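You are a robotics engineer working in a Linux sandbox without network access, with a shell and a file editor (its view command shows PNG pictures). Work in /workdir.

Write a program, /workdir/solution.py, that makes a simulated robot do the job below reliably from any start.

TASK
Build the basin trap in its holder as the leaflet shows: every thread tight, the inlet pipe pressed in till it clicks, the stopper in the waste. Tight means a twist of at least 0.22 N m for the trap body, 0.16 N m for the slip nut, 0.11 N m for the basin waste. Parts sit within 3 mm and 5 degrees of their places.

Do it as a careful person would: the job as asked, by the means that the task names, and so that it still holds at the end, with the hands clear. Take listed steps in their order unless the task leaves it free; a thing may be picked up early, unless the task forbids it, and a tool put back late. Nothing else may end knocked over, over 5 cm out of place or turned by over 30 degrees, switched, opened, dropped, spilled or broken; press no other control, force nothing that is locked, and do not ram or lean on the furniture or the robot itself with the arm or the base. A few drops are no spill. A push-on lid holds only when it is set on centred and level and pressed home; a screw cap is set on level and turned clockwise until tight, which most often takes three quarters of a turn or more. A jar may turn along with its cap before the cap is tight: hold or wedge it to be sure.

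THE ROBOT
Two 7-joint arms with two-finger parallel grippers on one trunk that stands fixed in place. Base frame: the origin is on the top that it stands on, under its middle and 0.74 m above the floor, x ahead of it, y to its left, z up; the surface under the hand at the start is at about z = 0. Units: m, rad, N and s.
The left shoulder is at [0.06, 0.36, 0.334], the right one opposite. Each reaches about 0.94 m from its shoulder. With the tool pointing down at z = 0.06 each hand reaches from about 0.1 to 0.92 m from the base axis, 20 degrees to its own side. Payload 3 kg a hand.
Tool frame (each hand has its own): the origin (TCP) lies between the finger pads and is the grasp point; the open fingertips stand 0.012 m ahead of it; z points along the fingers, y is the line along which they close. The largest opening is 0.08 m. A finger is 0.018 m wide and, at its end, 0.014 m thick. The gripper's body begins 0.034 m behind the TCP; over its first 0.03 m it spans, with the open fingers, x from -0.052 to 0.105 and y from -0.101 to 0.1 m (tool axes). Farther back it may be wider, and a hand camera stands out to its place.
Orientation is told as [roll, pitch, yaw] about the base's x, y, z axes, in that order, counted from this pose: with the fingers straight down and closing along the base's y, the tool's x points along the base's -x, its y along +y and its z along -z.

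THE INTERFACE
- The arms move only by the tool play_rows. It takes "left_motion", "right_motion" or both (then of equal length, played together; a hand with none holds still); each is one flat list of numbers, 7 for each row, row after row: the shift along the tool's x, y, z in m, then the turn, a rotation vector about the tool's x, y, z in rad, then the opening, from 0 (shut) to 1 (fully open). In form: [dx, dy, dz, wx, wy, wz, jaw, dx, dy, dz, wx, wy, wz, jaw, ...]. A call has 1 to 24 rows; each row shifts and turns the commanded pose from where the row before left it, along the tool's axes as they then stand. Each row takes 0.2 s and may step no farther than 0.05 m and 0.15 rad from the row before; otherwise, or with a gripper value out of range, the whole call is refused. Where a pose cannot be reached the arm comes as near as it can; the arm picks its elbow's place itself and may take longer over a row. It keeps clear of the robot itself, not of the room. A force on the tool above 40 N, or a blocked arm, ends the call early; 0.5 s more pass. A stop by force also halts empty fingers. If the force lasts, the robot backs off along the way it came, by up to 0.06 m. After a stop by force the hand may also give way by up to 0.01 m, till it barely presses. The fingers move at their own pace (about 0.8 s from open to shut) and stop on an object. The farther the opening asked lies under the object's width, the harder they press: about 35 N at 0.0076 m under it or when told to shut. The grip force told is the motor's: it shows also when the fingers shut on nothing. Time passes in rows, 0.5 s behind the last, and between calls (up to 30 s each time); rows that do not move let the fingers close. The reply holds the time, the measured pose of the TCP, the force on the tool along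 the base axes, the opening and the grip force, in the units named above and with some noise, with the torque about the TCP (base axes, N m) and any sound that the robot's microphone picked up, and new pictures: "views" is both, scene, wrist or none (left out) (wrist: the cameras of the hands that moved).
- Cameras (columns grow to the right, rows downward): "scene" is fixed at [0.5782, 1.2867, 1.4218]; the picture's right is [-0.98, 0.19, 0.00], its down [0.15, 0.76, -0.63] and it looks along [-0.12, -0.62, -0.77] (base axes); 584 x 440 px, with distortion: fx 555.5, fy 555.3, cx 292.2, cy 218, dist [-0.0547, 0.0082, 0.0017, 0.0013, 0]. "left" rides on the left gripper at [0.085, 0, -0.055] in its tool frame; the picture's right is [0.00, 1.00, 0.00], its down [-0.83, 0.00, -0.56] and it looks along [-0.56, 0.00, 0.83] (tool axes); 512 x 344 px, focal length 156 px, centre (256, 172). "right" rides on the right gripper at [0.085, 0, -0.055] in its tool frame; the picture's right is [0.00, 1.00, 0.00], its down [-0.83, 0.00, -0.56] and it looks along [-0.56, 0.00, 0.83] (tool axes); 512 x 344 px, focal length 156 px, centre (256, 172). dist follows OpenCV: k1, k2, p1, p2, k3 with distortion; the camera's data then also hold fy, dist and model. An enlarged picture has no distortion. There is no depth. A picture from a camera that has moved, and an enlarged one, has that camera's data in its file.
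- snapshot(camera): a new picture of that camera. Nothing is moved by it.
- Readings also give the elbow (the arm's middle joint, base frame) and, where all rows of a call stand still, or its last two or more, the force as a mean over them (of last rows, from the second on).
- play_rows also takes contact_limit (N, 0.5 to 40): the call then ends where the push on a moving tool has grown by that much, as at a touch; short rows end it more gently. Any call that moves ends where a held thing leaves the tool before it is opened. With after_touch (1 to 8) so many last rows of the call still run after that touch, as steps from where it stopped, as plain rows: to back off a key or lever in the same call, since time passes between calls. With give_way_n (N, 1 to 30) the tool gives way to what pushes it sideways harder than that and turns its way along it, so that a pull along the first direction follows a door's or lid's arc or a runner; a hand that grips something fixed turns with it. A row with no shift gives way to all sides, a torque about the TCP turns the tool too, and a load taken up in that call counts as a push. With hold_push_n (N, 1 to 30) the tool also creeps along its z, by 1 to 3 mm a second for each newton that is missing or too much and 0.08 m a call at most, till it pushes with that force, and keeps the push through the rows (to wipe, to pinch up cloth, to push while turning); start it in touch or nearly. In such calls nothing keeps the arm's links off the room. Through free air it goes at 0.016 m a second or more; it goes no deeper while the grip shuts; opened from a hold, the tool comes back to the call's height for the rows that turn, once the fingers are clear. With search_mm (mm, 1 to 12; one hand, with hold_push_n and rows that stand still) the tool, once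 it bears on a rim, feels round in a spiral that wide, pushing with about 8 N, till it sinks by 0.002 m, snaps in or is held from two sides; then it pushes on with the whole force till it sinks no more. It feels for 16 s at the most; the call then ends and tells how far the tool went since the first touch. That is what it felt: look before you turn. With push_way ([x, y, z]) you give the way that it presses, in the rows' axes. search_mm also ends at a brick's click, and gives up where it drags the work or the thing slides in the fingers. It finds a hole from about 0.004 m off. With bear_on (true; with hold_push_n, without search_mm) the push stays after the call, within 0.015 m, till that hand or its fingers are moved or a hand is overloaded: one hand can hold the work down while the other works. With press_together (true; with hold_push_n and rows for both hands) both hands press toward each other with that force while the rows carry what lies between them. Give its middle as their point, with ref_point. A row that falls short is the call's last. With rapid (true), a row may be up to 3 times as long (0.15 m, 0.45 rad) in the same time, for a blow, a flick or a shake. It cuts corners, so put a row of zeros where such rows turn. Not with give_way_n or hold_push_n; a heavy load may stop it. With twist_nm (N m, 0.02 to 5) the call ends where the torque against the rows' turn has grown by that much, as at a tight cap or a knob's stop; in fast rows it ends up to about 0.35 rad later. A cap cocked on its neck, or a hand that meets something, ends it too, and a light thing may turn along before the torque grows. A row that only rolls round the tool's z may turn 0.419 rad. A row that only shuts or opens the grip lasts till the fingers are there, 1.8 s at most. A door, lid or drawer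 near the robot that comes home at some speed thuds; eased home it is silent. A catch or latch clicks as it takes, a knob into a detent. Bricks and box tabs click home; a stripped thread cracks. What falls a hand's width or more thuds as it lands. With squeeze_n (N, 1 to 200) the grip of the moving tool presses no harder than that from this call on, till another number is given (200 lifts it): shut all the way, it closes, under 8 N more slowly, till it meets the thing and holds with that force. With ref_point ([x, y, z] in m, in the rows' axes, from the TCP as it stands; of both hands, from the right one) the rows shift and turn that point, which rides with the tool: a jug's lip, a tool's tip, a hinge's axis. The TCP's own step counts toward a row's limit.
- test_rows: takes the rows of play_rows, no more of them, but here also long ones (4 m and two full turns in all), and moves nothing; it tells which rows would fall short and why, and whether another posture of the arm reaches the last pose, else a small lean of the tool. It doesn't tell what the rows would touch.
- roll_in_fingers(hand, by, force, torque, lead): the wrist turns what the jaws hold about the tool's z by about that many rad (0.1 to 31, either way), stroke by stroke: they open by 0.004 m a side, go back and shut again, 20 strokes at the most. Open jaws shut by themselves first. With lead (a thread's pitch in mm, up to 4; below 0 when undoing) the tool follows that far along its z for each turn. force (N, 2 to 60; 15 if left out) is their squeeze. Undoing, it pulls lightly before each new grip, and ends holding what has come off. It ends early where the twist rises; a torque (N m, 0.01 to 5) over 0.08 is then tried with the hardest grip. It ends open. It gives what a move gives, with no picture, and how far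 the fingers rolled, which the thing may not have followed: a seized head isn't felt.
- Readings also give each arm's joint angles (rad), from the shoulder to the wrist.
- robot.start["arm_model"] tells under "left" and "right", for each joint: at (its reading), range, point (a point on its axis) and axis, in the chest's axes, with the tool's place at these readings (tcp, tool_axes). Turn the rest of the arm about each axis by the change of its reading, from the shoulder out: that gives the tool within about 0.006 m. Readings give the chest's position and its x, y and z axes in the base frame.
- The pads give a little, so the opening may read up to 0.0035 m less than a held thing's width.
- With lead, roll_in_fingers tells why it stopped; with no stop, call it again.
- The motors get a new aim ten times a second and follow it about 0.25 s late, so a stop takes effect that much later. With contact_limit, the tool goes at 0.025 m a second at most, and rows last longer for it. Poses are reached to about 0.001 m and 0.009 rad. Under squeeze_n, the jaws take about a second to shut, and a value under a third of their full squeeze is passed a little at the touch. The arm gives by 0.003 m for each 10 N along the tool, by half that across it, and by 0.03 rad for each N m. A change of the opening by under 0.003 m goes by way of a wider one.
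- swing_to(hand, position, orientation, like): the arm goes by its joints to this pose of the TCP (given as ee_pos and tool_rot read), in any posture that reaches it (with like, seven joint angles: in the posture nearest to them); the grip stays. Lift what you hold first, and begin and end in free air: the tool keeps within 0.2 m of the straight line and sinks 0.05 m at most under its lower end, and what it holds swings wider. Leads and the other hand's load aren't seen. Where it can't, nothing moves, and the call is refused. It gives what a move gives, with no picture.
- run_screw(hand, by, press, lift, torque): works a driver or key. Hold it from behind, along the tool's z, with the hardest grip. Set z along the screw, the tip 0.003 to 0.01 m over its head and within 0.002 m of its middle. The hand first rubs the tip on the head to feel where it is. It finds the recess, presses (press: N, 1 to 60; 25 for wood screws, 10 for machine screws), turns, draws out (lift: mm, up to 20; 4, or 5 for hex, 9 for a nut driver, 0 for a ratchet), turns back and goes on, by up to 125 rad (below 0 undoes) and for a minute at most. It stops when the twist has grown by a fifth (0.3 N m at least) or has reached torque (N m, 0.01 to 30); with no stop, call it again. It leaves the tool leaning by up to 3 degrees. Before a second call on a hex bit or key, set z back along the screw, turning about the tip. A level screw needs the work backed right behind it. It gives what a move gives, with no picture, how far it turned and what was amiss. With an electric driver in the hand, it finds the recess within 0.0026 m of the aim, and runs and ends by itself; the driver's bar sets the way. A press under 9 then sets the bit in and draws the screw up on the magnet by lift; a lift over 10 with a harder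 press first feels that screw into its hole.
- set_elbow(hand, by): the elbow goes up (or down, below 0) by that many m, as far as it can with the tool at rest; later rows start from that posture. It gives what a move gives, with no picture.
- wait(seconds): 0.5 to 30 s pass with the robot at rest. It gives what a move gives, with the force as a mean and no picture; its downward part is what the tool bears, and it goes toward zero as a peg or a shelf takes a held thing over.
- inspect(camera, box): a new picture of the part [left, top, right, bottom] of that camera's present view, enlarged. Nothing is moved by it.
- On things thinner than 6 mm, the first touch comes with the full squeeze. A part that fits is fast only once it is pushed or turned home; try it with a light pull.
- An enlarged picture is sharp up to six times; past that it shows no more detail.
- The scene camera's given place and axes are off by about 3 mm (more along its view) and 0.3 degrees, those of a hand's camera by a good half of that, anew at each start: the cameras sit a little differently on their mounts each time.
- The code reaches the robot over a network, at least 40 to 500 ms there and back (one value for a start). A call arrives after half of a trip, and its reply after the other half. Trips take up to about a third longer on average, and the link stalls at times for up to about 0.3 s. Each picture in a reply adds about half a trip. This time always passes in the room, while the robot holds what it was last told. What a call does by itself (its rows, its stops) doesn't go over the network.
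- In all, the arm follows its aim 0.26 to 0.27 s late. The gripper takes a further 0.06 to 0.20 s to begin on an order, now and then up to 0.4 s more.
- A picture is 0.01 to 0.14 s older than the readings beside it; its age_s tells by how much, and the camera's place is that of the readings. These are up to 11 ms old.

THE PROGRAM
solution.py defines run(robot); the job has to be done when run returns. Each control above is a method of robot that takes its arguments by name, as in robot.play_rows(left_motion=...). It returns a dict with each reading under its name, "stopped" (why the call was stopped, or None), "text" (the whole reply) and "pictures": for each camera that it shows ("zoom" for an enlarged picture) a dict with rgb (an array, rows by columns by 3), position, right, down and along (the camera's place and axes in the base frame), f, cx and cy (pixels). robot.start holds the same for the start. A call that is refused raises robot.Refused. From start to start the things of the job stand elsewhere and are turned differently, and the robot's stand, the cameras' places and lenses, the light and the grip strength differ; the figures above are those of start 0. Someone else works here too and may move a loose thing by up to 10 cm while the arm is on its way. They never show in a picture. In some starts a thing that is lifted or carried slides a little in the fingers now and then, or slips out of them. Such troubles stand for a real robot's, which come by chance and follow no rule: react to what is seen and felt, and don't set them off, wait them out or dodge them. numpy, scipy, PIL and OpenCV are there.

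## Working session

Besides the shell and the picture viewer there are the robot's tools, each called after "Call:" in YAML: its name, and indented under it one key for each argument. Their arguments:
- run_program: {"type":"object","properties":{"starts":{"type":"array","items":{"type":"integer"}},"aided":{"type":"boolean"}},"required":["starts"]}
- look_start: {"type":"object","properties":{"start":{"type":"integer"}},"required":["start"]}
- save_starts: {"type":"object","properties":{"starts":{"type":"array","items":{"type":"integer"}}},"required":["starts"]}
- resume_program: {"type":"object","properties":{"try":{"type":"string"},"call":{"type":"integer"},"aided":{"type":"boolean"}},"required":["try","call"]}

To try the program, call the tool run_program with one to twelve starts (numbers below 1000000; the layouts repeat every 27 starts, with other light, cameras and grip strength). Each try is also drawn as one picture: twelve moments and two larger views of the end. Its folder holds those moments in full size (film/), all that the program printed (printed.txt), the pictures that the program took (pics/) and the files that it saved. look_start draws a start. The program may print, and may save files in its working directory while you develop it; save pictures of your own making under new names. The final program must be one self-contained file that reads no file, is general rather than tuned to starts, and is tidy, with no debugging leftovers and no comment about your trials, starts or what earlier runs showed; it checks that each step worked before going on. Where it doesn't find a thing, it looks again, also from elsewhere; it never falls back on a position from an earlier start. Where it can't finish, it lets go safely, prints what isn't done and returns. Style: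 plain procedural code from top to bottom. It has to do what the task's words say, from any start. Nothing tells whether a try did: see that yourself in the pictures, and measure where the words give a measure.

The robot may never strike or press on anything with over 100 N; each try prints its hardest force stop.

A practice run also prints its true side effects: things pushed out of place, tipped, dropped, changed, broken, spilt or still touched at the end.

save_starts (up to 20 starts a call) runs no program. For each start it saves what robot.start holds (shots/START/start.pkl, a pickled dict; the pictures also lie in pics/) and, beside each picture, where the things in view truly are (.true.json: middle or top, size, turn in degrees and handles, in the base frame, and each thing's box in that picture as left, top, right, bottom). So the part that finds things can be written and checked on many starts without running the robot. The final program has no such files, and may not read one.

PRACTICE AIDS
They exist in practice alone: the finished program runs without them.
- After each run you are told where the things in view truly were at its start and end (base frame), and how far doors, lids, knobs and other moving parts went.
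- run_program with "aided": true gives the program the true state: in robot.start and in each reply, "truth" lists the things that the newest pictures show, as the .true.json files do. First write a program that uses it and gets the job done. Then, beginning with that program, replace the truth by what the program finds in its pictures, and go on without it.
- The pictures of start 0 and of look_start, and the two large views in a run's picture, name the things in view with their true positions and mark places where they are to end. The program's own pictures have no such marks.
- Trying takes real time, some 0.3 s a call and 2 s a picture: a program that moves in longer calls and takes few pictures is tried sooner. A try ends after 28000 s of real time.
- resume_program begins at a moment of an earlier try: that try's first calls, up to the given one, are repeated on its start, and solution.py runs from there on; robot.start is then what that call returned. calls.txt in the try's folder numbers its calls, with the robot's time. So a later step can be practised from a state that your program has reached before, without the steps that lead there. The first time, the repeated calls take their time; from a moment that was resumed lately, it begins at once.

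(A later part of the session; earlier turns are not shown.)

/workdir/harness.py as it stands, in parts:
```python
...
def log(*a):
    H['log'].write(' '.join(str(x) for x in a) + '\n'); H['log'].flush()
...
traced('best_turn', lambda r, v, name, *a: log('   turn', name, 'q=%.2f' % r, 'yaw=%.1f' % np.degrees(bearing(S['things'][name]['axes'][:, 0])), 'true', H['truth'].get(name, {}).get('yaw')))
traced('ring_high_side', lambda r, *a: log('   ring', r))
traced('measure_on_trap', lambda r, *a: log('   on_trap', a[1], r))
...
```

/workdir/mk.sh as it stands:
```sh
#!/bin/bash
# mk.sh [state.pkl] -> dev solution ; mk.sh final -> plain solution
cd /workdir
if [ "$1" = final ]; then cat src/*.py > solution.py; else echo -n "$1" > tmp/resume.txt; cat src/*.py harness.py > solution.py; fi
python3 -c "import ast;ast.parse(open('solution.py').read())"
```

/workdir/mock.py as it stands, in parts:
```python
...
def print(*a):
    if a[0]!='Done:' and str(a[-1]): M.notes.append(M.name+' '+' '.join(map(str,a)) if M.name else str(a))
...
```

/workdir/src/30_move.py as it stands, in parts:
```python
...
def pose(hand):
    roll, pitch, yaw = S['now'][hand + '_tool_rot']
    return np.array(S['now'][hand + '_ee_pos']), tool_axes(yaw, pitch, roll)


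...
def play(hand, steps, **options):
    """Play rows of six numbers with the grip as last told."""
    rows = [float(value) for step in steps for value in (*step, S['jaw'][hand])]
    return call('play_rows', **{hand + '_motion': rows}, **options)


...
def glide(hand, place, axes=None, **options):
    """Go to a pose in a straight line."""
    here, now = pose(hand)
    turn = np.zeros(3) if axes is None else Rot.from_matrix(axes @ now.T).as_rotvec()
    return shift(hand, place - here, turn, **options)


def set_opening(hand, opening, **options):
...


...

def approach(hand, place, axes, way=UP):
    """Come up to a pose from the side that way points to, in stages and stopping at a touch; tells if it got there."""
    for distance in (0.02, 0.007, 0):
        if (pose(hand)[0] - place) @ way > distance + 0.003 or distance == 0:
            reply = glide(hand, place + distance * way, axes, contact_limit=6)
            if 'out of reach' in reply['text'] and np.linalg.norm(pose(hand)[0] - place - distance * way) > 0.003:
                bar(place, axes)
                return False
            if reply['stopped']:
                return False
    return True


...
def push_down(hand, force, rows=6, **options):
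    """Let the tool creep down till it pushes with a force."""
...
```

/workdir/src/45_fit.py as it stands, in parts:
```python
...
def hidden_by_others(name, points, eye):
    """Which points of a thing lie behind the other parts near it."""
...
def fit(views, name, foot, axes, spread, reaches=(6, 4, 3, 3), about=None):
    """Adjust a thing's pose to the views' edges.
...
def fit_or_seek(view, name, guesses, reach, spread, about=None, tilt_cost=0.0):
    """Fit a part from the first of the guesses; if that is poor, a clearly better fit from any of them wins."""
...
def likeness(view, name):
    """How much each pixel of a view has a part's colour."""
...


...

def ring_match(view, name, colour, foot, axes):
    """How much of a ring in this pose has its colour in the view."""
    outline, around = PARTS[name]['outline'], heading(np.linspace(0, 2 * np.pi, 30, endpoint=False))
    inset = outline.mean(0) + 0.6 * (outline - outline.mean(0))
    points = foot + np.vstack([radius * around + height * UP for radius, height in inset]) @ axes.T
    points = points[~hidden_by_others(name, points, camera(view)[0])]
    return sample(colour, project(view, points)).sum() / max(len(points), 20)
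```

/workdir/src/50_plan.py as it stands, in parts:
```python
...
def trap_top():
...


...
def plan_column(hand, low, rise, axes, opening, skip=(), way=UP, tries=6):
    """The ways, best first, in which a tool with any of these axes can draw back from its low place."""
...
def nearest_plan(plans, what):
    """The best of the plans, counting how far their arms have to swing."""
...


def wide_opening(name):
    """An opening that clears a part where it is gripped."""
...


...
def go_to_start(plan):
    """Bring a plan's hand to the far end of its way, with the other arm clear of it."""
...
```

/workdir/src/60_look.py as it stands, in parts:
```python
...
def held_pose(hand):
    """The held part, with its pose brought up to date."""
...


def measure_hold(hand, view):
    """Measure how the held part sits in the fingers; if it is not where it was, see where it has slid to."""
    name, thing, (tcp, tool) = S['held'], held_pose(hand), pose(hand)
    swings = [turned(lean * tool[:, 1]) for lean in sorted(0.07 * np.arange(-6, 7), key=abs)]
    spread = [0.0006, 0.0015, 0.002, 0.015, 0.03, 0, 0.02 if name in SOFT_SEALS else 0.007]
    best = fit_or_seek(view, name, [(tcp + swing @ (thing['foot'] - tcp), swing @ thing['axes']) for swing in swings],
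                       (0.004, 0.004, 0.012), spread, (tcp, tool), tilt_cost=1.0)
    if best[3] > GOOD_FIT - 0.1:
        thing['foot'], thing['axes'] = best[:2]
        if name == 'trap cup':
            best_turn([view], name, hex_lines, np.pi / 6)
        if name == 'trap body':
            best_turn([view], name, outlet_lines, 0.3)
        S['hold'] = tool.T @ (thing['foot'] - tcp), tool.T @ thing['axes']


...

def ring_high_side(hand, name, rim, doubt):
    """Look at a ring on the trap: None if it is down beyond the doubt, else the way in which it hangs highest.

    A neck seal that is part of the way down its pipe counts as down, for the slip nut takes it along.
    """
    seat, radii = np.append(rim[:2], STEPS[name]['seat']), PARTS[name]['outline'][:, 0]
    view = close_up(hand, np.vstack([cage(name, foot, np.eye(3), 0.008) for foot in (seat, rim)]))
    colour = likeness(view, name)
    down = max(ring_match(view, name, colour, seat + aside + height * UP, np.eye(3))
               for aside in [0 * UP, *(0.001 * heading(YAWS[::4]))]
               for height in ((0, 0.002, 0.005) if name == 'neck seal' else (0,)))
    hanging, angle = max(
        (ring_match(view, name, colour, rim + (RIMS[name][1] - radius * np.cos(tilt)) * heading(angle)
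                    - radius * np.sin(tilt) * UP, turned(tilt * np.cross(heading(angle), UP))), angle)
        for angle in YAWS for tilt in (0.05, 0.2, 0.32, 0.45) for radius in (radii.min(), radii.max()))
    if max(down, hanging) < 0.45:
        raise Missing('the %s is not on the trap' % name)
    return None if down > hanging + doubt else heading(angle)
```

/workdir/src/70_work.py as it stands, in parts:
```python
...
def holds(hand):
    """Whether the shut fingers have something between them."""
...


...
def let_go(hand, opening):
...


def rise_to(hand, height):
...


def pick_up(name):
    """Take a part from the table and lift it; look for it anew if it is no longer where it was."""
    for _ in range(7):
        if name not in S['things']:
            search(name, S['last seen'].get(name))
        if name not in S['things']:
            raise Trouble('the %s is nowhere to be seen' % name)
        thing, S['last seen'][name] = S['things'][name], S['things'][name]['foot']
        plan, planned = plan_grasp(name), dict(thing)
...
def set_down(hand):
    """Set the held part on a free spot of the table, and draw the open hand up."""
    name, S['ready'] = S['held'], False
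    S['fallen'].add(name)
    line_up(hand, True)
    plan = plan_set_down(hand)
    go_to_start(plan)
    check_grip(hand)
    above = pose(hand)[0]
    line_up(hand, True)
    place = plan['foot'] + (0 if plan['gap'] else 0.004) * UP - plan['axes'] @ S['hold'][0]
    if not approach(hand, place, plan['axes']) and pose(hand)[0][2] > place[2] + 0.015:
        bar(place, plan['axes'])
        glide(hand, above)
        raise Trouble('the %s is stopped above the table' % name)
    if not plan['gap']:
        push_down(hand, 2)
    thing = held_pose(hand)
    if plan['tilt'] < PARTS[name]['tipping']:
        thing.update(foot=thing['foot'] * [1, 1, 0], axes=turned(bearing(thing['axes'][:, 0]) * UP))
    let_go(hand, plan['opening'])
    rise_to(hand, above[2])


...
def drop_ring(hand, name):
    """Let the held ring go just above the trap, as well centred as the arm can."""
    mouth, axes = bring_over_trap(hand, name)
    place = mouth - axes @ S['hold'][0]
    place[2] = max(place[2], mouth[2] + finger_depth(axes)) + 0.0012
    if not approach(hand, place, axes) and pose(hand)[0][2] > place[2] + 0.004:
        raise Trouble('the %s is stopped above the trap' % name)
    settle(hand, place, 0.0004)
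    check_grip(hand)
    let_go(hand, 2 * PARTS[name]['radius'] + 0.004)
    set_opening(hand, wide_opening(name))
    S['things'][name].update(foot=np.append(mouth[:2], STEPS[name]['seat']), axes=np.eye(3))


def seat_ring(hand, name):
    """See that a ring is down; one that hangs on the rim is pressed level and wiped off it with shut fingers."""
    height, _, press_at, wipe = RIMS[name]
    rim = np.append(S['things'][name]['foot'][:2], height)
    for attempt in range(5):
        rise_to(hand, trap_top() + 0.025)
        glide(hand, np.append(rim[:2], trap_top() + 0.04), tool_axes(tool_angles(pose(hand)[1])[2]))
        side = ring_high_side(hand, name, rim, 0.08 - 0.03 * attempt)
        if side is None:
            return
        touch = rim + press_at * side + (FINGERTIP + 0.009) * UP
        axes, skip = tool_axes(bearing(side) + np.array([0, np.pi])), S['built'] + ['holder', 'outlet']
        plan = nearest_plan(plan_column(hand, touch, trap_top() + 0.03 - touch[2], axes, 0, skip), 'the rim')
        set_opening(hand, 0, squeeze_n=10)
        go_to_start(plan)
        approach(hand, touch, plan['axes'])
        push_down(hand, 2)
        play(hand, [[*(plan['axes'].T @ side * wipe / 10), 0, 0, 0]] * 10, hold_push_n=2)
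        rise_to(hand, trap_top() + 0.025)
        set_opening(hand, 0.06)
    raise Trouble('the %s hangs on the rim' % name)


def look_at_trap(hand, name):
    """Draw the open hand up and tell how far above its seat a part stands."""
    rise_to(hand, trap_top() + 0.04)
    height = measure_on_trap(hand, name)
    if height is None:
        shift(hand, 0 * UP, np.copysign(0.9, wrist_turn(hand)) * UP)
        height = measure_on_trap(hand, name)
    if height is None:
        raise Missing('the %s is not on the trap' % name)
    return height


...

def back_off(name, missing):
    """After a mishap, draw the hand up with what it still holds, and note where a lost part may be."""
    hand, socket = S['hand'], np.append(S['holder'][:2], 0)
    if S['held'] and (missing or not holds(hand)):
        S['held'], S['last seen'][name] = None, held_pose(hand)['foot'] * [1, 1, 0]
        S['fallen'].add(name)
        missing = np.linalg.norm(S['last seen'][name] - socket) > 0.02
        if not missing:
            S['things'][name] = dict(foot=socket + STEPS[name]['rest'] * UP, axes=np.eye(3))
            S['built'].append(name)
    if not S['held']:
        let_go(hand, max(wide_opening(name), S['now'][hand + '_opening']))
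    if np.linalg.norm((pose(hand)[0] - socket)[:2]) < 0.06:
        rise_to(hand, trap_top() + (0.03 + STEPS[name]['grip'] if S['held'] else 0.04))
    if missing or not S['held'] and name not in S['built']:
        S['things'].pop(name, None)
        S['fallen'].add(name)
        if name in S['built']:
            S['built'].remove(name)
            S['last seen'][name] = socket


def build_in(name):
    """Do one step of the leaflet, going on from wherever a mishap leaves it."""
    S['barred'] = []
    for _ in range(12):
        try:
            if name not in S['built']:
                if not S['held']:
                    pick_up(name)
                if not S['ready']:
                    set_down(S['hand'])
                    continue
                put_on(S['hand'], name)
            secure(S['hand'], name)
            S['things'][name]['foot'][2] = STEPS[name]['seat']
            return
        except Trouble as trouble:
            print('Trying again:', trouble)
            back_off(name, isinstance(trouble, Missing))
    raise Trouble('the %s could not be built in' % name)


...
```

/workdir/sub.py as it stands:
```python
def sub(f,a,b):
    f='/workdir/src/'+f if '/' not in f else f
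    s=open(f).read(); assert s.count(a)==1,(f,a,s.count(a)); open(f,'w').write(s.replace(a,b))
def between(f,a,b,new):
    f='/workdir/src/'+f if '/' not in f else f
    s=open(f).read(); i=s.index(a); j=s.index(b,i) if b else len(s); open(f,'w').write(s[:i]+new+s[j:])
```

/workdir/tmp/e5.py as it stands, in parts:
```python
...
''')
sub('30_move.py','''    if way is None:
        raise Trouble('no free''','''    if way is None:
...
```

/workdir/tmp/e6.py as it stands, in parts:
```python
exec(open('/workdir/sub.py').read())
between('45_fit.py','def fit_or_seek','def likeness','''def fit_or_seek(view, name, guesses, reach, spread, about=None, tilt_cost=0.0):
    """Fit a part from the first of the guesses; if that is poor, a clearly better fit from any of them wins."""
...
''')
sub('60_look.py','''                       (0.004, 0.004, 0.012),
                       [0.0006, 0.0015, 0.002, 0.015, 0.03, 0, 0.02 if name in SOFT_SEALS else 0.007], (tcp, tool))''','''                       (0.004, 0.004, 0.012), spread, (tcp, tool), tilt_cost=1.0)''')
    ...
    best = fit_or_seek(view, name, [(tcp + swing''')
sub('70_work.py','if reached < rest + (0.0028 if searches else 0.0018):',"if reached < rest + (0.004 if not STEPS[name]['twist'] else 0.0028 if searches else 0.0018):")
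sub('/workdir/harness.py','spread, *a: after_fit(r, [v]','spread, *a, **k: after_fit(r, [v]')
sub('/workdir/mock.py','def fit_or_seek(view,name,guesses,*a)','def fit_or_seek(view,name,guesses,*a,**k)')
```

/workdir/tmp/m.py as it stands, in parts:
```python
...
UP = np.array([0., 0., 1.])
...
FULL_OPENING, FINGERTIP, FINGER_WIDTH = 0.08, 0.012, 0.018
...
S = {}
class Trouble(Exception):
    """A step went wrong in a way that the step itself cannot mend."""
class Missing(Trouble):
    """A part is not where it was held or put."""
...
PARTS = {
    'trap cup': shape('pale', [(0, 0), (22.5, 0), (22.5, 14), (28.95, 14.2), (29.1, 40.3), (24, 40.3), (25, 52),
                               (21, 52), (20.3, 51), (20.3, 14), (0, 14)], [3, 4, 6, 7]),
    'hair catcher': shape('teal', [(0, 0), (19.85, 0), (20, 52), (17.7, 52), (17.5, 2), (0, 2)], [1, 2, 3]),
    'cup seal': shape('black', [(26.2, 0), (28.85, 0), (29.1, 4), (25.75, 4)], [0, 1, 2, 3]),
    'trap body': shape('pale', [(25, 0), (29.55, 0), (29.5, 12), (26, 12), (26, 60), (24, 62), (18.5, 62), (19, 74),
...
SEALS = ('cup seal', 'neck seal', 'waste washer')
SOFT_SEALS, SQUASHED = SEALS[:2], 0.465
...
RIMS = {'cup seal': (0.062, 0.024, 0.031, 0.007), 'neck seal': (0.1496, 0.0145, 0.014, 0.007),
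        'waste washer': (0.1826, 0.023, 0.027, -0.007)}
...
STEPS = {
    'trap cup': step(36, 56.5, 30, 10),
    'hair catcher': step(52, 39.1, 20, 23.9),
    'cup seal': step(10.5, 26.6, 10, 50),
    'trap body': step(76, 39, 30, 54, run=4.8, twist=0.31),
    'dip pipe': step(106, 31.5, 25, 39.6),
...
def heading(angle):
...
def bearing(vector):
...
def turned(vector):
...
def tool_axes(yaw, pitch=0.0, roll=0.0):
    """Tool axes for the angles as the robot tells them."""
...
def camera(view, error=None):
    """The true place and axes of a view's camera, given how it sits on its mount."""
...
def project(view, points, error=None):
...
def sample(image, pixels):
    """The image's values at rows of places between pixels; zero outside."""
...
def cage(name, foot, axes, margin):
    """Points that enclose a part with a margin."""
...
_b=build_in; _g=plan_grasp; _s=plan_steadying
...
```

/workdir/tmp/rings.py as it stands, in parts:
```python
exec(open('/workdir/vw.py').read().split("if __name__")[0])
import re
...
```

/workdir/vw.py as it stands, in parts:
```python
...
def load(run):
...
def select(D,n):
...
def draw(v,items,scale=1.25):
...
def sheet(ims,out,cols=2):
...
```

View /workdir/tmp/a.png

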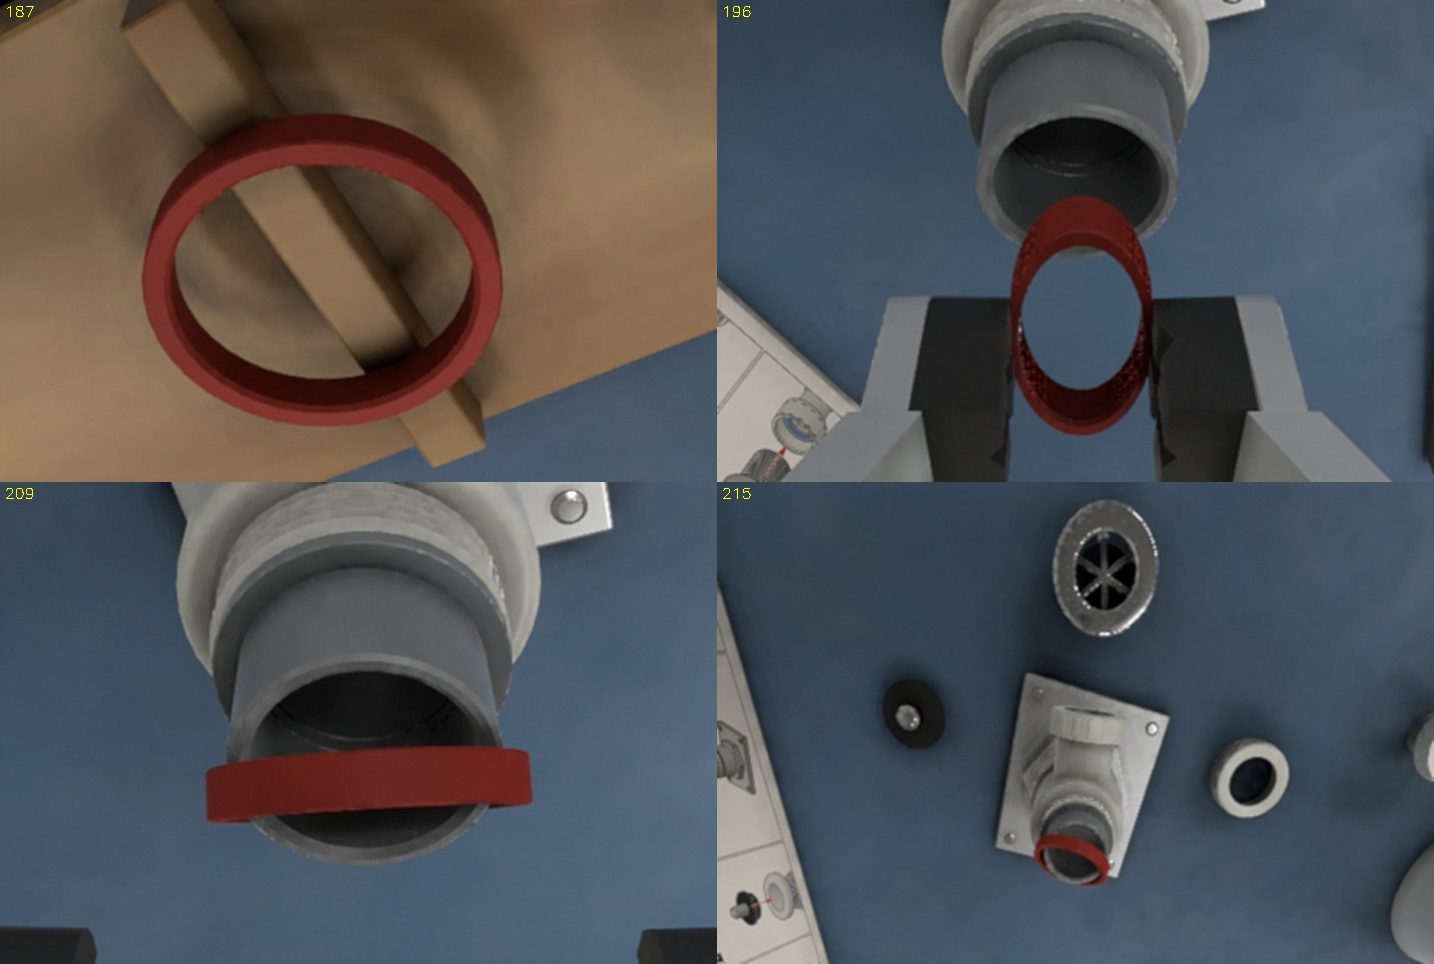

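```bash
cd /workdir; cat > tmp/h.py <<'EOF'
s=open('/workdir/vw.py').read(); exec(s[:s.index("if __name__")])
D=load('041_start29'); v=select(D,196); name=S['held']; hand=v['hand']; thing,(tcp,tool)=held_pose(hand),pose(hand); print(S['hold'])
sp=[0.0006, 0.0015, 0.002, 0.015, 0.03, 0, 0.02]; mid=thing['foot']+thing['axes'][:,2]*.003; out=[]
for lean in (-.3,-.2,-.1,0,.1,.2,.3):
    row=[]
    for dz in (2,0,-2,-4,-6):
        sw=turned(lean*tool[:,1]); f=fit([v],name,mid+sw@(thing['foot']-mid)+dz*1e-3*UP,sw@thing['axes'],sp,(4,3,3),(mid,tool))
        m=tool.T@(f[0]+f[1][:,2]*.003-mid)*1000; row.append('%.2f x%.1f z%.1f t%.2f'%(f[3],m[0],m[2],(tool.T@f[1][:,2])[0])); out.append(f)
    print(lean,' | '.join(row))
out.sort(key=lambda f:-f[3]); sheet([draw(v,[(name,*out[0][:2])],1.5),draw(v,[(name,thing['foot'],thing['axes'])],1.5)],'/workdir/tmp/a.png')
EOF
python3 tmp/h.py; cat tmp/rings.py | head -30
```

```text
(array([-0.0001, -0.0004,  0.0108]), array([[-1.   ,  0.   ,  0.   ],
       [ 0.   ,  0.465, -0.   ],
       [-0.   ,  0.   , -1.   ]]))
-0.3 0.25 x0.0 z-2.2 t0.29 | 0.32 x0.1 z0.4 t0.29 | 0.42 x0.0 z1.6 t0.29 | 0.44 x0.0 z4.0 t0.29 | 0.39 x-0.1 z5.4 t0.29
-0.2 0.25 x-0.1 z-2.6 t0.20 | 0.32 x-0.0 z-0.2 t0.18 | 0.48 x0.1 z1.2 t0.18 | 0.36 x0.0 z4.0 t0.18 | 0.49 x0.0 z5.7 t0.19
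-0.1 0.24 x0.0 z-1.8 t0.09 | 0.28 x-0.0 z-0.4 t0.09 | 0.58 x0.1 z2.9 t0.08 | 0.60 x0.0 z3.0 t0.08 | 0.51 x-0.1 z5.4 t0.09
0 0.33 x-0.0 z-2.2 t-0.00 | 0.19 x0.0 z0.1 t0.00 | 0.31 x0.0 z1.8 t-0.01 | 0.58 x0.0 z3.7 t0.00 | 0.35 x-0.1 z6.0 t0.03
0.1 0.25 x-0.0 z-2.9 t-0.09 | 0.36 x-0.1 z0.1 t-0.13 | 0.42 x0.0 z2.1 t-0.09 | 0.34 x0.1 z3.6 t-0.10 | 0.54 x-0.1 z5.2 t-0.08
0.2 0.23 x-0.0 z-1.3 t-0.21 | 0.38 x-0.1 z-0.1 t-0.22 | 0.36 x-0.0 z1.3 t-0.20 | 0.25 x0.1 z4.4 t-0.19 | 0.36 x0.0 z6.1 t-0.20
0.3 0.21 x-0.0 z-2.1 t-0.30 | 0.32 x0.0 z-0.2 t-0.28 | 0.24 x-0.0 z1.2 t-0.29 | 0.25 x0.1 z3.8 t-0.31 | 0.24 x-0.0 z5.9 t-0.28
exec(open('/workdir/vw.py').read().split("if __name__")[0])
import re
ims=[]
for run in sys.argv[2:]:
    D=load(run); L=open(glob.glob(f'runs/{run}*/log.txt')[0]).read().split('\n'); name=None
    for i,l in enumerate(L):
        if l.startswith('== secure'): name=l.split(' ',3)[3]
        if l.startswith('   ring') and name==sys.argv[1]:
            n=int(L[i-1].split()[0]); v=select(D,n); S['barred']=[]; hand=v['hand']
            rim=np.append(S['things'][name]['foot'][:2],RIMS[name][0]); seat=np.append(rim[:2],STEPS[name]['seat']); radii=PARTS[name]['outline'][:,0]
            likeness = colour_classes(cv2.GaussianBlur(v['rgb'], (0, 0), 1) * S['balance'][hand])[PARTS[name]['colour']]
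            down=[max(ring_match(v, name, likeness, seat + aside + height * UP, np.eye(3)) for aside in [0 * UP, *(0.001 * heading(YAWS[::4]))]) for height in (0, 0.002, 0.005)]
            hanging, angle,tilt = max((ring_match(v, name, likeness, rim + (RIMS[name][1] - radius * np.cos(tilt)) * heading(angle)- radius * np.sin(tilt) * UP, turned(tilt * np.cross(heading(angle), UP))), angle,tilt) for angle in YAWS for tilt in (0.05, 0.2, 0.32, 0.45) for radius in (radii.min(), radii.max()))
            im=draw(v,[],.62); cv2.putText(im,f'{run[4:]} #{n} {"down" if "None" in l else "HANG"}',(4,14),0,.45,(255,255,0),1); cv2.putText(im,f'd={np.round(down,2)} h={hanging:.2f} t={tilt}',(4,205),0,.42,(255,255,0),1); ims.append(im)
sheet(ims,'/workdir/tmp/a.png',5)
```

View /workdir/tmp/a.png

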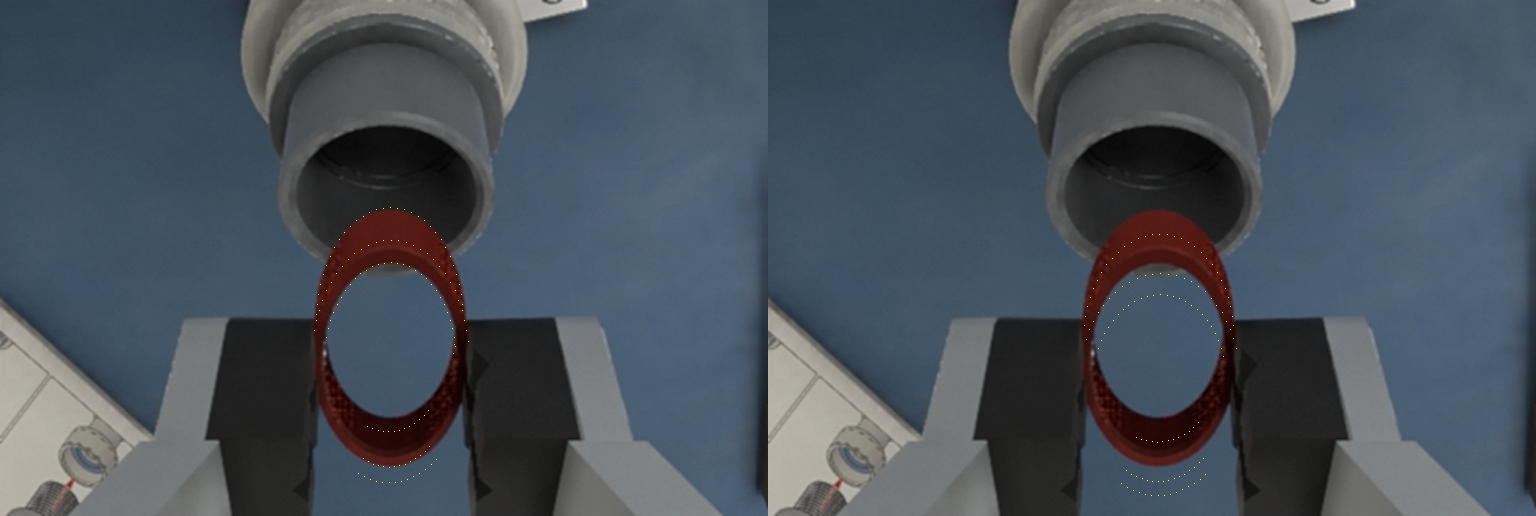

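```bash
cd /workdir; cat > tmp/e7.py <<'EOF'
exec(open('/workdir/sub.py').read())
between('45_fit.py','def ring_match(',None,'''def best_ring(view, name, colour, poses):
    """Of poses of a ring, each as its foot, the bearing of its high side and its tilt, the one most in its colour."""
    outline, around = PARTS[name]['outline'], heading(np.linspace(0, 2 * np.pi, 30, endpoint=False))
    inset = outline.mean(0) + 0.6 * (outline - outline.mean(0))
    feet, angles, tilts = (np.array(values) for values in zip(*poses))
    axes = turned(tilts[:, None] * np.cross(heading(angles), UP))
    points = feet[:, None] + np.vstack([radius * around + height * UP for radius, height in inset]) @ axes.mT
    values, matches = sample(colour, project(view, points)), []
    for index in np.argsort(-values.sum(1))[:60]:
        seen = ~hidden_by_others(name, points[index], camera(view)[0])
        matches.append((values[index, seen].sum() / max(seen.sum(), 20), index))
    return max(matches)[0], poses[max(matches)[1]]

''')
sub('45_fit.py','@ axes.mT','@ axes.swapaxes(1, 2)')
sub('45_fit.py',"    points = feet[:, None] + np.vstack([radius * around + height * UP for radius, height in inset]) @ axes.swapaxes(1, 2)","    local = np.vstack([radius * around + height * UP for radius, height in inset])\n    points = feet[:, None] + local @ axes.swapaxes(1, 2)")
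between('60_look.py','def ring_high_side(',None,'''def ring_high_side(hand, name, rim, doubt):
    """Look at a ring on the trap: None if it is down beyond the doubt, else the way to its highest point, and how far.

    It may hang on its rim, or be hooked steeply on the top of the trap.
    A neck seal that is part of the way down its pipe counts as down, for the slip nut takes it along.
    """
    seat, top = (np.append(rim[:2], height) for height in (STEPS[name]['seat'], trap_top()))
    view = close_up(hand, np.vstack([cage(name, foot, np.eye(3), 0.008) for foot in (seat, top + 0.006 * UP)]))
    colour, inner, outer = likeness(view, name), PARTS[name]['outline'][:, 0].min(), PARTS[name]['radius']
    down = best_ring(view, name, colour, [
        (seat + aside + height * UP, 0, 0) for aside in [0 * UP, *(0.001 * heading(YAWS[::4]))]
        for height in ((0, 0.002, 0.005) if name == 'neck seal' else (0,))])[0]
    hanging, (foot, angle, tilt) = best_ring(view, name, colour, [
        (rim + (RIMS[name][1] - radius * np.cos(tilt)) * heading(angle) - radius * np.sin(tilt) * UP, angle, tilt)
        for angle in YAWS for tilt in (0.05, 0.2, 0.32, 0.45) for radius in (inner, outer)])
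    if max(down, hanging) < 0.6:
        hooked, steep = best_ring(view, name, colour, [
            (top + outer * (height * UP - aside * heading(angle)), angle, tilt) for angle in YAWS
            for tilt in np.arange(0.1, 1.4, 0.12) for aside in np.arange(0, 0.8, 0.15)
            for height in np.arange(-0.45, 0.4, 0.15)])
        if hooked > max(down + 0.15, hanging + 0.15, 0.55):
            hanging, (foot, angle, tilt) = hooked, steep
    if max(down, hanging) < 0.45:
        raise Missing('the %s is not on the trap' % name)
    return None if down > hanging + doubt else (heading(angle), (foot - rim) @ heading(angle) + outer * np.cos(tilt))
''')
between('60_look.py','    swings = [turned(lean','    if best[3] >','''    pivot = thing['foot'] + thing['axes'][:, 2] * PARTS[name]['height'] / 2 if name in SEALS else tcp
    swings = [turned(lean * tool[:, 1]) for lean in sorted(0.07 * np.arange(-6, 7), key=abs)]
    guesses = [(pivot + swing @ (thing['foot'] - pivot), swing @ thing['axes']) for swing in swings]
    spread = [0.0006, 0.0015, 0.002, 0.015, 0.03, 0, 0.02 if name in SOFT_SEALS else 0.007]
    best = fit_or_seek(view, name, guesses, (0.001, 0.001, 0.012), spread, (pivot, tool), tilt_cost=1.0)
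''')
sub('30_move.py','def approach(hand, place, axes, way=UP):','def approach(hand, place, axes, way=UP, touch=6):')
sub('30_move.py','axes, contact_limit=6)','axes, contact_limit=touch)')
sub('70_work.py','''    if not approach(hand, place, axes) and pose(hand)[0][2] > place[2] + 0.004:
        raise Trouble('the %s is stopped above the trap' % name)
''','''    if not approach(hand, place, axes, touch=4):
        if pose(hand)[0][2] > place[2] + 0.005:
            raise Trouble('the %s is stopped above the trap' % name)
        place[2] = max(place[2], pose(hand)[0][2] + 0.0015)
''')
between('70_work.py','        side = ring_high_side(','        push_down(hand, 2)\n        play(hand, [[*(plan','''        hanging = ring_high_side(hand, name, rim, 0.08 - 0.03 * attempt)
        if hanging is None:
            return
        side, reach = hanging
        place = rim + min(press_at, reach + 0.007) * side + (FINGERTIP + 0.009) * UP
        axes, skip = tool_axes(bearing(side) + np.array([0, np.pi])), S['built'] + ['holder', 'outlet']
        plan = nearest_plan(plan_column(hand, place, trap_top() + 0.04 - place[2], axes, 0, skip), 'the rim')
        set_opening(hand, 0, squeeze_n=10)
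        go_to_start(plan)
        approach(hand, place, plan['axes'], touch=3)
''')
EOF
python3 tmp/e7.py; cat > tmp/rings.py <<'EOF'
exec(open('/workdir/vw.py').read().split("if __name__")[0])
import time
ims=[]; _b=best_ring; R=[]
def best_ring(*a): r=_b(*a); R.append(r); return r
def close_up(*a): return v
for run in sys.argv[2:]:
    D=load(run); L=open(glob.glob(f'runs/{run}*/log.txt')[0]).read().split('\n'); name=None; cnt=0
    for i,l in enumerate(L):
        if l.startswith('== secure'): name=l.split(' ',3)[3]
        if (l.startswith('   ring') or 'not on the trap' in l) and name and name.startswith(sys.argv[1]) and cnt<4:
            n=int(L[i-1].split()[0]); v=select(D,n); S['barred']=[]; hand=v['hand']; R.clear(); cnt+=1; t0=time.time()
            if name not in S['built']: S['built'].append(name)
            rim=np.append(S['things'][name]['foot'][:2],RIMS[name][0])
            try: r=ring_high_side(hand,name,rim,0.08)
            except Missing: r='MISSING'
            print(run,n,'was',l.strip()[:28],'| now',r and (r if isinstance(r,str) else '%s %.3f'%(r[0].round(2),r[1])),' '.join('%.2f/t%.2f'%(a,b[2]) for a,b in R),'%.1fs'%(time.time()-t0))
            f,a,t=max(R,key=lambda r:r[0])[1]; im=cv2.resize(draw(v,[(name,f,turned(t*np.cross(heading(a),UP)))],1),None,fx=.62,fy=.62); cv2.putText(im,f'{run[4:]} #{n}',(4,14),0,.45,(255,255,0),1); ims.append(im)
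sheet(ims,'/workdir/tmp/a.png',5)
EOF
RUNS="034_start0 034_start12 037_start15 037_start17 037_start6 037_start7 039_start1 041_start29 041_start32 041_start35 041_start37"; for n in cup waste neck; do echo $n; python3 tmp/rings.py $n $RUNS; done
```

```text
cup
034_start0 137 was ring None | now [0.97 0.26 0.  ] 0.027 0.81/t0.00 0.83/t0.20 0.7s
034_start12 130 was ring None | now None 0.98/t0.00 0.77/t0.20 0.6s
037_start15 134 was ring None | now [-0. -1.  0.] 0.027 0.79/t0.00 0.73/t0.32 1.2s
037_start17 125 was ring None | now [ 0.5  -0.87  0.  ] 0.027 0.82/t0.00 0.93/t0.32 0.6s
037_start6 161 was ring None | now None 0.95/t0.00 0.71/t0.20 0.6s
037_start7 122 was ring None | now None 0.95/t0.00 0.73/t0.20 0.5s
039_start1 128 was ring [0.5   0.866 0.   ] | now [0.5  0.87 0.  ] 0.027 0.80/t0.00 0.82/t0.32 0.6s
039_start1 138 was ring [0.7071 0.7071 0.    ] | now [0.71 0.71 0.  ] 0.027 0.52/t0.00 0.97/t0.32 0.6s
039_start1 146 was ring [0.7071 0.7071 0.    ] | now [0.71 0.71 0.  ] 0.027 0.56/t0.00 0.93/t0.45 0.6s
039_start1 154 was ring [0.7071 0.7071 0.    ] | now [0.71 0.71 0.  ] 0.027 0.52/t0.00 0.94/t0.32 0.6s
041_start29 119 was ring None | now None 0.98/t0.00 0.77/t0.32 0.9s
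041_start32 163 was ring [0.9659 0.2588 0.    ] | now [0.97 0.26 0.  ] 0.027 0.39/t0.00 0.93/t0.32 0.7s
041_start32 176 was ring None | now None 0.96/t0.00 0.73/t0.20 0.7s
041_start35 133 was ring None | now None 0.97/t0.00 0.74/t0.45 1.0s
041_start37 131 was ring None | now None 0.94/t0.00 0.73/t0.20 0.9s
waste
034_start0 319 was ring None | now None 0.95/t0.00 0.70/t0.32 2.4s
034_start12 311 was ring None | now None 0.93/t0.00 0.68/t0.32 2.7s
037_start15 327 was ring None | now None 0.96/t0.00 0.70/t0.32 2.5s
037_start17 407 was ring None | now None 0.94/t0.00 0.72/t0.32 2.7s
037_start6 324 was ring None | now None 0.93/t0.00 0.69/t0.32 2.7s
037_start7 302 was ring None | now None 0.95/t0.00 0.69/t0.32 2.7s
039_start1 706 was ring None | now None 0.94/t0.00 0.67/t0.32 2.4s
041_start32 341 was ring None | now None 0.93/t0.00 0.70/t0.32 2.3s
041_start35 330 was ring None | now None 0.93/t0.00 0.70/t0.32 2.6s
041_start37 302 was ring None | now None 0.93/t0.00 0.69/t0.32 2.8s
neck
034_start0 223 was ring None | now None 0.96/t0.00 0.46/t0.45 2.0s
034_start12 223 was ring None | now None 0.86/t0.00 0.78/t0.20 2.0s
037_start15 217 was ring None | now None 0.95/t0.00 0.51/t0.45 2.6s
037_start17 264 was ring None | now None 0.81/t0.00 0.61/t0.20 1.8s
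037_start6 246 was ring None | now None 0.95/t0.00 0.51/t0.45 1.9s
037_start7 211 was ring None | now None 0.97/t0.00 0.48/t0.45 2.1s
039_start1 556 was ring [ 0.7071 -0.7071  0.    | now [ 0.71 -0.71  0.  ] 0.017 0.57/t0.00 0.78/t0.45 2.1s
039_start1 566 was ring None | now None 0.98/t0.00 0.52/t0.45 1.9s
041_start29 209 was PRINT Trying again: the neck | now [-0.87 -0.5   0.  ] 0.007 0.06/t0.00 0.30/t0.45 1.00/t0.82 4.7s
041_start32 266 was ring None | now None 0.96/t0.00 0.52/t0.45 1.6s
041_start35 229 was ring [ 0.7071 -0.7071  0.    | now [ 0.71 -0.71  0.  ] 0.017 0.49/t0.00 0.85/t0.32 2.1s
041_start35 240 was ring None | now None 0.96/t0.00 0.51/t0.45 2.2s
041_start37 219 was ring None | now None 0.98/t0.00 0.51/t0.45 2.2s
```

View /workdir/tmp/a.png

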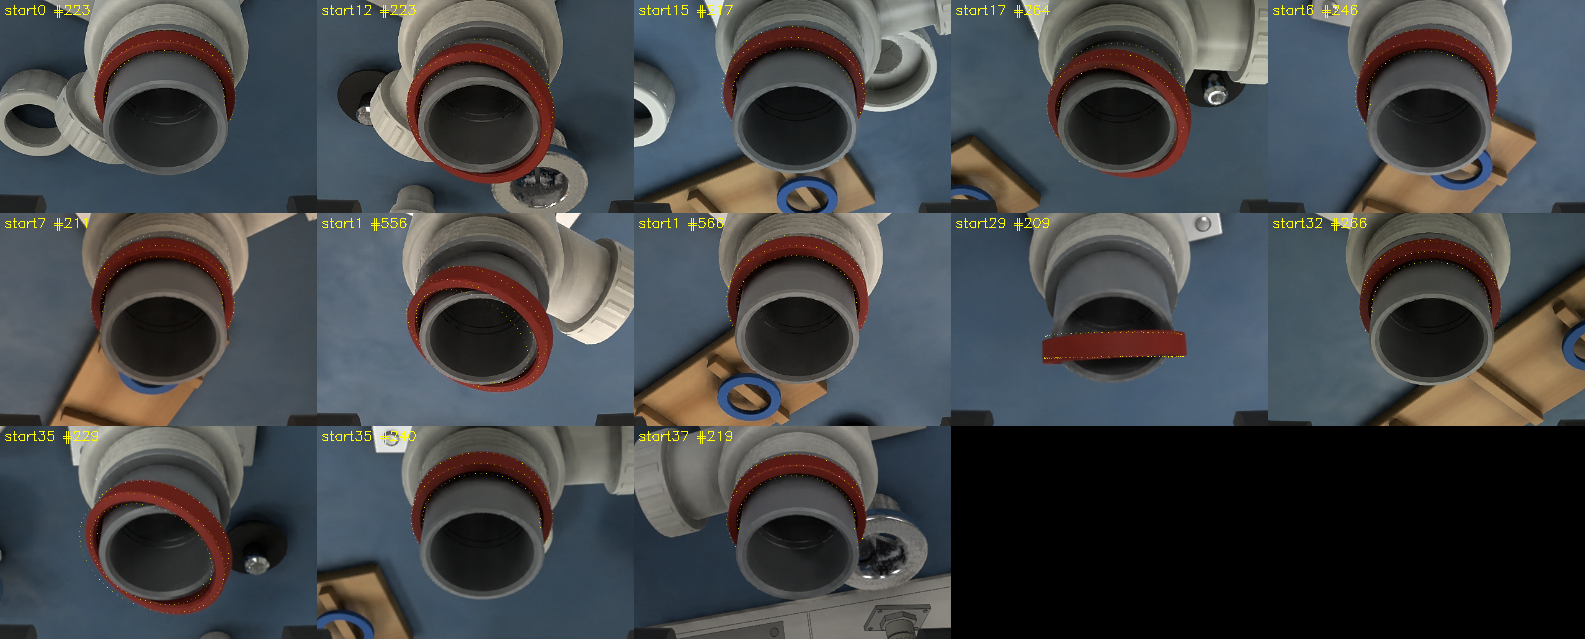

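```bash
cd /workdir; cat > tmp/e8.py <<'EOF'
exec(open('/workdir/sub.py').read())
sub('70_work.py','''def pick_up(name):''','''def hover(hand):
    """Bring the empty hand above the trap."""
    above = np.append(S['holder'][:2], trap_top() + 0.04)
    if np.linalg.norm((pose(hand)[0] - above)[:2]) > 0.06:
        go_to_start(nearest_plan(plan_column(hand, above, 0, tool_axes(YAWS), FULL_OPENING), 'the trap'))
    rise_to(hand, above[2])


def pick_up(name):''')
sub('70_work.py','''        rise_to(hand, trap_top() + 0.025)
        glide(hand, np.append(rim''','''        hover(hand)
        glide(hand, np.append(rim''')
sub('70_work.py','''    rise_to(hand, trap_top() + 0.04)
    height = measure_on_trap''','''    hover(hand)
    height = measure_on_trap''')
sub('70_work.py','''        rise_to(hand, trap_top() + 0.025)
        set_opening(hand, 0.06)''','''        hover(hand)
        set_opening(hand, 0.06)''')
between('70_work.py','def back_off(','def build_in','''def back_off(name, missing):
    """After a mishap, draw the hand up with what it still holds, and note where the part may be.

    One that was lost over the trap, or last seen there and nowhere since, is looked for on the trap.
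    """
    hand, socket = S['hand'], np.append(S['holder'][:2], 0)
    slipped = S['held'] and (missing or not holds(hand))
    if slipped:
        S['held'], S['last seen'][name] = None, held_pose(hand)['foot'] * [1, 1, 0]
    over_trap = name in S['last seen'] and np.linalg.norm(S['last seen'][name] - socket) < 0.02
    if over_trap and (slipped or name not in S['things']):
        S['things'][name], missing = dict(foot=socket + STEPS[name]['rest'] * UP, axes=np.eye(3)), False
        S['built'].append(name)
        S['fallen'].add(name)
    if not S['held']:
        let_go(hand, max(wide_opening(name), S['now'][hand + '_opening']))
    if np.linalg.norm((pose(hand)[0] - socket)[:2]) < 0.06:
        rise_to(hand, trap_top() + (0.03 + STEPS[name]['grip'] if S['held'] else 0.04))
    if missing and name in S['built']:
        S['built'].remove(name)
        S['last seen'][name] = socket
    if not S['held'] and name not in S['built']:
        S['things'].pop(name, None)
        S['fallen'].add(name)


''')
sub('/workdir/harness.py',"log('   ring', r)","log('   ring', r and r[0], r and r[1])")
EOF
python3 tmp/e8.py; ls runs/041_start29/*.pkl | grep neck; ./mk.sh runs/041_start29/state_206_secure_neck_seal.pkl; sed -n '/^5[0-7] /p;/^10[0-9] /p;/^11[0-2] /p' runs/041_start32/log.txt | cut -c1-250
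```

```text
runs/041_start29/state_180_build_in_neck_seal.pkl
runs/041_start29/state_192_put_on_neck_seal.pkl
runs/041_start29/state_206_secure_neck_seal.pkl
50 t=112.5 play_rows l  x2 d=[0. 0. 0.] w=0.00 jaw=0.080 -> [0.5943 0.4168 0.1022] op=0.0799 F=[0.8, 0.1, -0.2]   
51 t=-1.0 inspect l {'box': [184, 119, 326, 215]}  pic#17   
52 t=116.1 play_rows l {'contact_limit': 6} x2 d=[ 0.  -5.  46.2] w=0.00 jaw=0.080 -> [0.5965 0.4109 0.0556] op=0.0799 F=[0.6, -0.5, 0.1]   
53 t=117.6 play_rows l {'contact_limit': 6} x1 d=[-1.1  1.2 12.6] w=-0.01 jaw=0.080 -> [0.5963 0.4128 0.0434] op=0.0799 F=[0.8, -0.3, -0.5]   
54 t=118.9 play_rows l {'contact_limit': 6} x1 d=[-0.3 -0.6  7.4] w=0.00 jaw=0.080 -> [0.5965 0.4126 0.0363] op=0.0799 F=[-0.5, -0.7, -0.6]   
55 t=121.0 play_rows l {'squeeze_n': 30} x2 d=[0. 0. 0.] w=0.00 jaw=0.000 -> [0.5965 0.4128 0.0364] op=0.0566 F=[0.6, -0.5, 0.0]   
56 t=123.3 play_rows SLIP trap cup [0.5986, 0.4133, 0.1111] None
57 t=125.5 play_rows l  x2 d=[0. 0. 0.] w=0.00 jaw=0.080 -> [0.5986 0.4133 0.111 ] op=0.0800 F=[-1.0, -0.2, 0.4]   
100 t=228.2 swing_to l   -> [0.3475 0.1495 0.0807] op=0.0558 F=[-0.2, 1.2, -1.0]   
101 t=229.6 wait l {'seconds': 0.5}  -> [0.3475 0.1495 0.0807] op=0.0558 F=[-0.1, 0.4, -0.7]   
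102 t=-1.0 inspect l {'box': [151, 148, 361, 289]}  pic#26   
103 t=232.3 play_rows l {'contact_limit': 6} x1 d=[ 1.2  0.5 13.8] w=-0.03 jaw=0.000 -> [0.3459 0.1478 0.0662] op=0.0558 F=[1.5, 0.8, -0.1]   
104 t=233.5 play_rows l {'contact_limit': 6} x1 d=[-1.  -0.1  6.3] w=0.00 jaw=0.000 -> [0.3463 0.1483 0.0598] op=0.0558 F=[0.1, 0.4, 0.5]   
105 t=235.0 play_rows l {'contact_limit': 5} x3 d=[-0.  -0.  11.3] w=0.00 jaw=0.000 -> [0.3466 0.1489 0.0549] op=0.0558 F=[0.2, 1.1, 0.1] STOP stopped in row 3 (left hand): the force on the tool changed by as much as was asked; the commanded pose now
106 t=237.2 play_rows l {'hold_push_n': 4} x6 d=[0. 0. 0.] w=0.00 jaw=0.000 -> [0.3467 0.149  0.0548] op=0.0558 F=[-3.7, 0.7, 3.8]   
107 t=238.4 play_rows l {'contact_limit': 5} x2 d=[-0.  -0.   6.3] w=0.00 jaw=0.000 -> [0.3466 0.149  0.0547] op=0.0558 F=[0.0, 0.7, 0.3] STOP stopped in row 2 (left hand): the force on the tool changed by as much as was asked; the commanded pose now
108 t=240.6 play_rows l {'hold_push_n': 4} x6 d=[0. 0. 0.] w=0.00 jaw=0.000 -> [0.3465 0.1491 0.0547] op=0.0558 F=[-0.8, 1.3, 4.4]   
109 t=244.5 play_rows l {'hold_push_n': 8, 'search_mm': 3} x6 d=[0. 0. 0.] w=0.00 jaw=0.000 -> [0.3467 0.1486 0.0457] op=0.0558 F=[-0.4, 0.3, 1.6] STOP stopped in row 6 (left hand): it sank and bears again, or is held from two sides; the commanded po
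110 t=246.6 play_rows l {'hold_push_n': 4} x6 d=[0. 0. 0.] w=0.00 jaw=0.000 -> [0.3467 0.1486 0.0457] op=0.0558 F=[-1.5, 0.4, 3.2]   
111 t=248.2 play_rows l  x2 d=[0. 0. 0.] w=0.00 jaw=0.080 -> [0.3466 0.1488 0.0444] op=0.0796 F=[0.2, 1.1, 0.8]   
112 t=249.5 play_rows l  x2 d=[ -0.5   0.6 -57.8] w=0.00 jaw=0.080 -> [0.3469 0.1493 0.1023] op=0.0796 F=[-0.6, -0.4, 0.1]   
```

Call:
resume_program:
  try: "041_start29"
  call: 206
  aided: true

```text
start 29: the program ran to its end; ended at 1066 s after 340 calls; force stops 0; side effects: none; picture: runs/042_start29/film.png
truly, at the start (base frame, m): trap cup middle [0.419, 0.173, 0.026], turned 87.0 degrees; hair catcher middle [0.482, 0.261, 0.026], turned -72.0 degrees; cup seal middle [0.441, 0.442, 0.02], turned -137.0 degrees; dip pipe middle [0.188, -0.152, 0.055], turned -128.0 degrees; neck seal middle [0.387, 0.39, 0.021], turned -137.0 degrees; waste washer middle [0.336, 0.342, 0.02], turned -137.0 degrees; waste stopper middle [0.383, 0.018, 0.014], turned -104.0 degrees; trap body middle [0.69, 0.285, 0.037], turned -121.0 degrees; slip nut middle [0.201, 0.17, 0.012], turned -109.0 degrees; inlet pipe middle [0.081, 0.208, 0.024], turned -18.0 degrees; basin waste middle [0.238, 0.019, 0.019], turned 123.0 degrees; trap leaflet middle [0.583, -0.05, 0.133], turned -122.0 degrees; seal board middle [0.39, 0.394, 0.009], turned -137.0 degrees
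truly, at the end (base frame, m): trap cup middle [0.311, 0.113, 0.036], turned 105.0 degrees; dip pipe middle [0.312, 0.114, 0.095], turned -129.0 degrees; neck seal middle [0.125, 0.265, 0.019], turned 154.0 degrees; waste washer middle [0.335, 0.343, 0.02], turned -137.0 degrees; waste stopper middle [0.383, 0.018, 0.014], turned -104.0 degrees; trap body middle [0.303, 0.103, 0.091], turned -131.0 degrees; slip nut middle [0.201, 0.17, 0.012], turned -109.0 degrees; inlet pipe middle [0.081, 0.208, 0.024], turned -18.0 degrees; basin waste middle [0.238, 0.019, 0.019], turned 123.0 degrees; seal board middle [0.39, 0.394, 0.009], turned -137.0 degrees
[233] Trying again: the neck seal is not on the trap
[284] Trying again: the neck seal is nowhere to be seen
[290] Trying again: the neck seal is not on the trap
[335] Trying again: the neck seal is nowhere to be seen
[341] Trying again: the neck seal is not on the trap
[387] Trying again: the neck seal is nowhere to be seen
[393] Trying again: the neck seal is not on the trap
[439] Trying again: the neck seal is nowhere to be seen
[445] Trying again: the neck seal is not on the trap
[492] Trying again: the neck seal is nowhere to be seen
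[499] Trying again: the neck seal is not on the trap
[545] Trying again: the neck seal is nowhere to be seen
Traceback (most recent call last):
  File "solution.py", line 2101, in run
    for n in names[first:]: build_in(n); print('Done:', n)
                            ~~~~~~~~^^^
  File "solution.py", line 2078, in g
    log('==', fname, *a); save(fname + '_' + (a[-1] if a else '')); return f(*a)
                                                                           ~^^^^
  File "solution.py", line 1956, in build_in
    raise Trouble('the %s could not be built in' % name)
<run_path>.Trouble: the neck seal could not be built in

calls 546 time 1065.6
```

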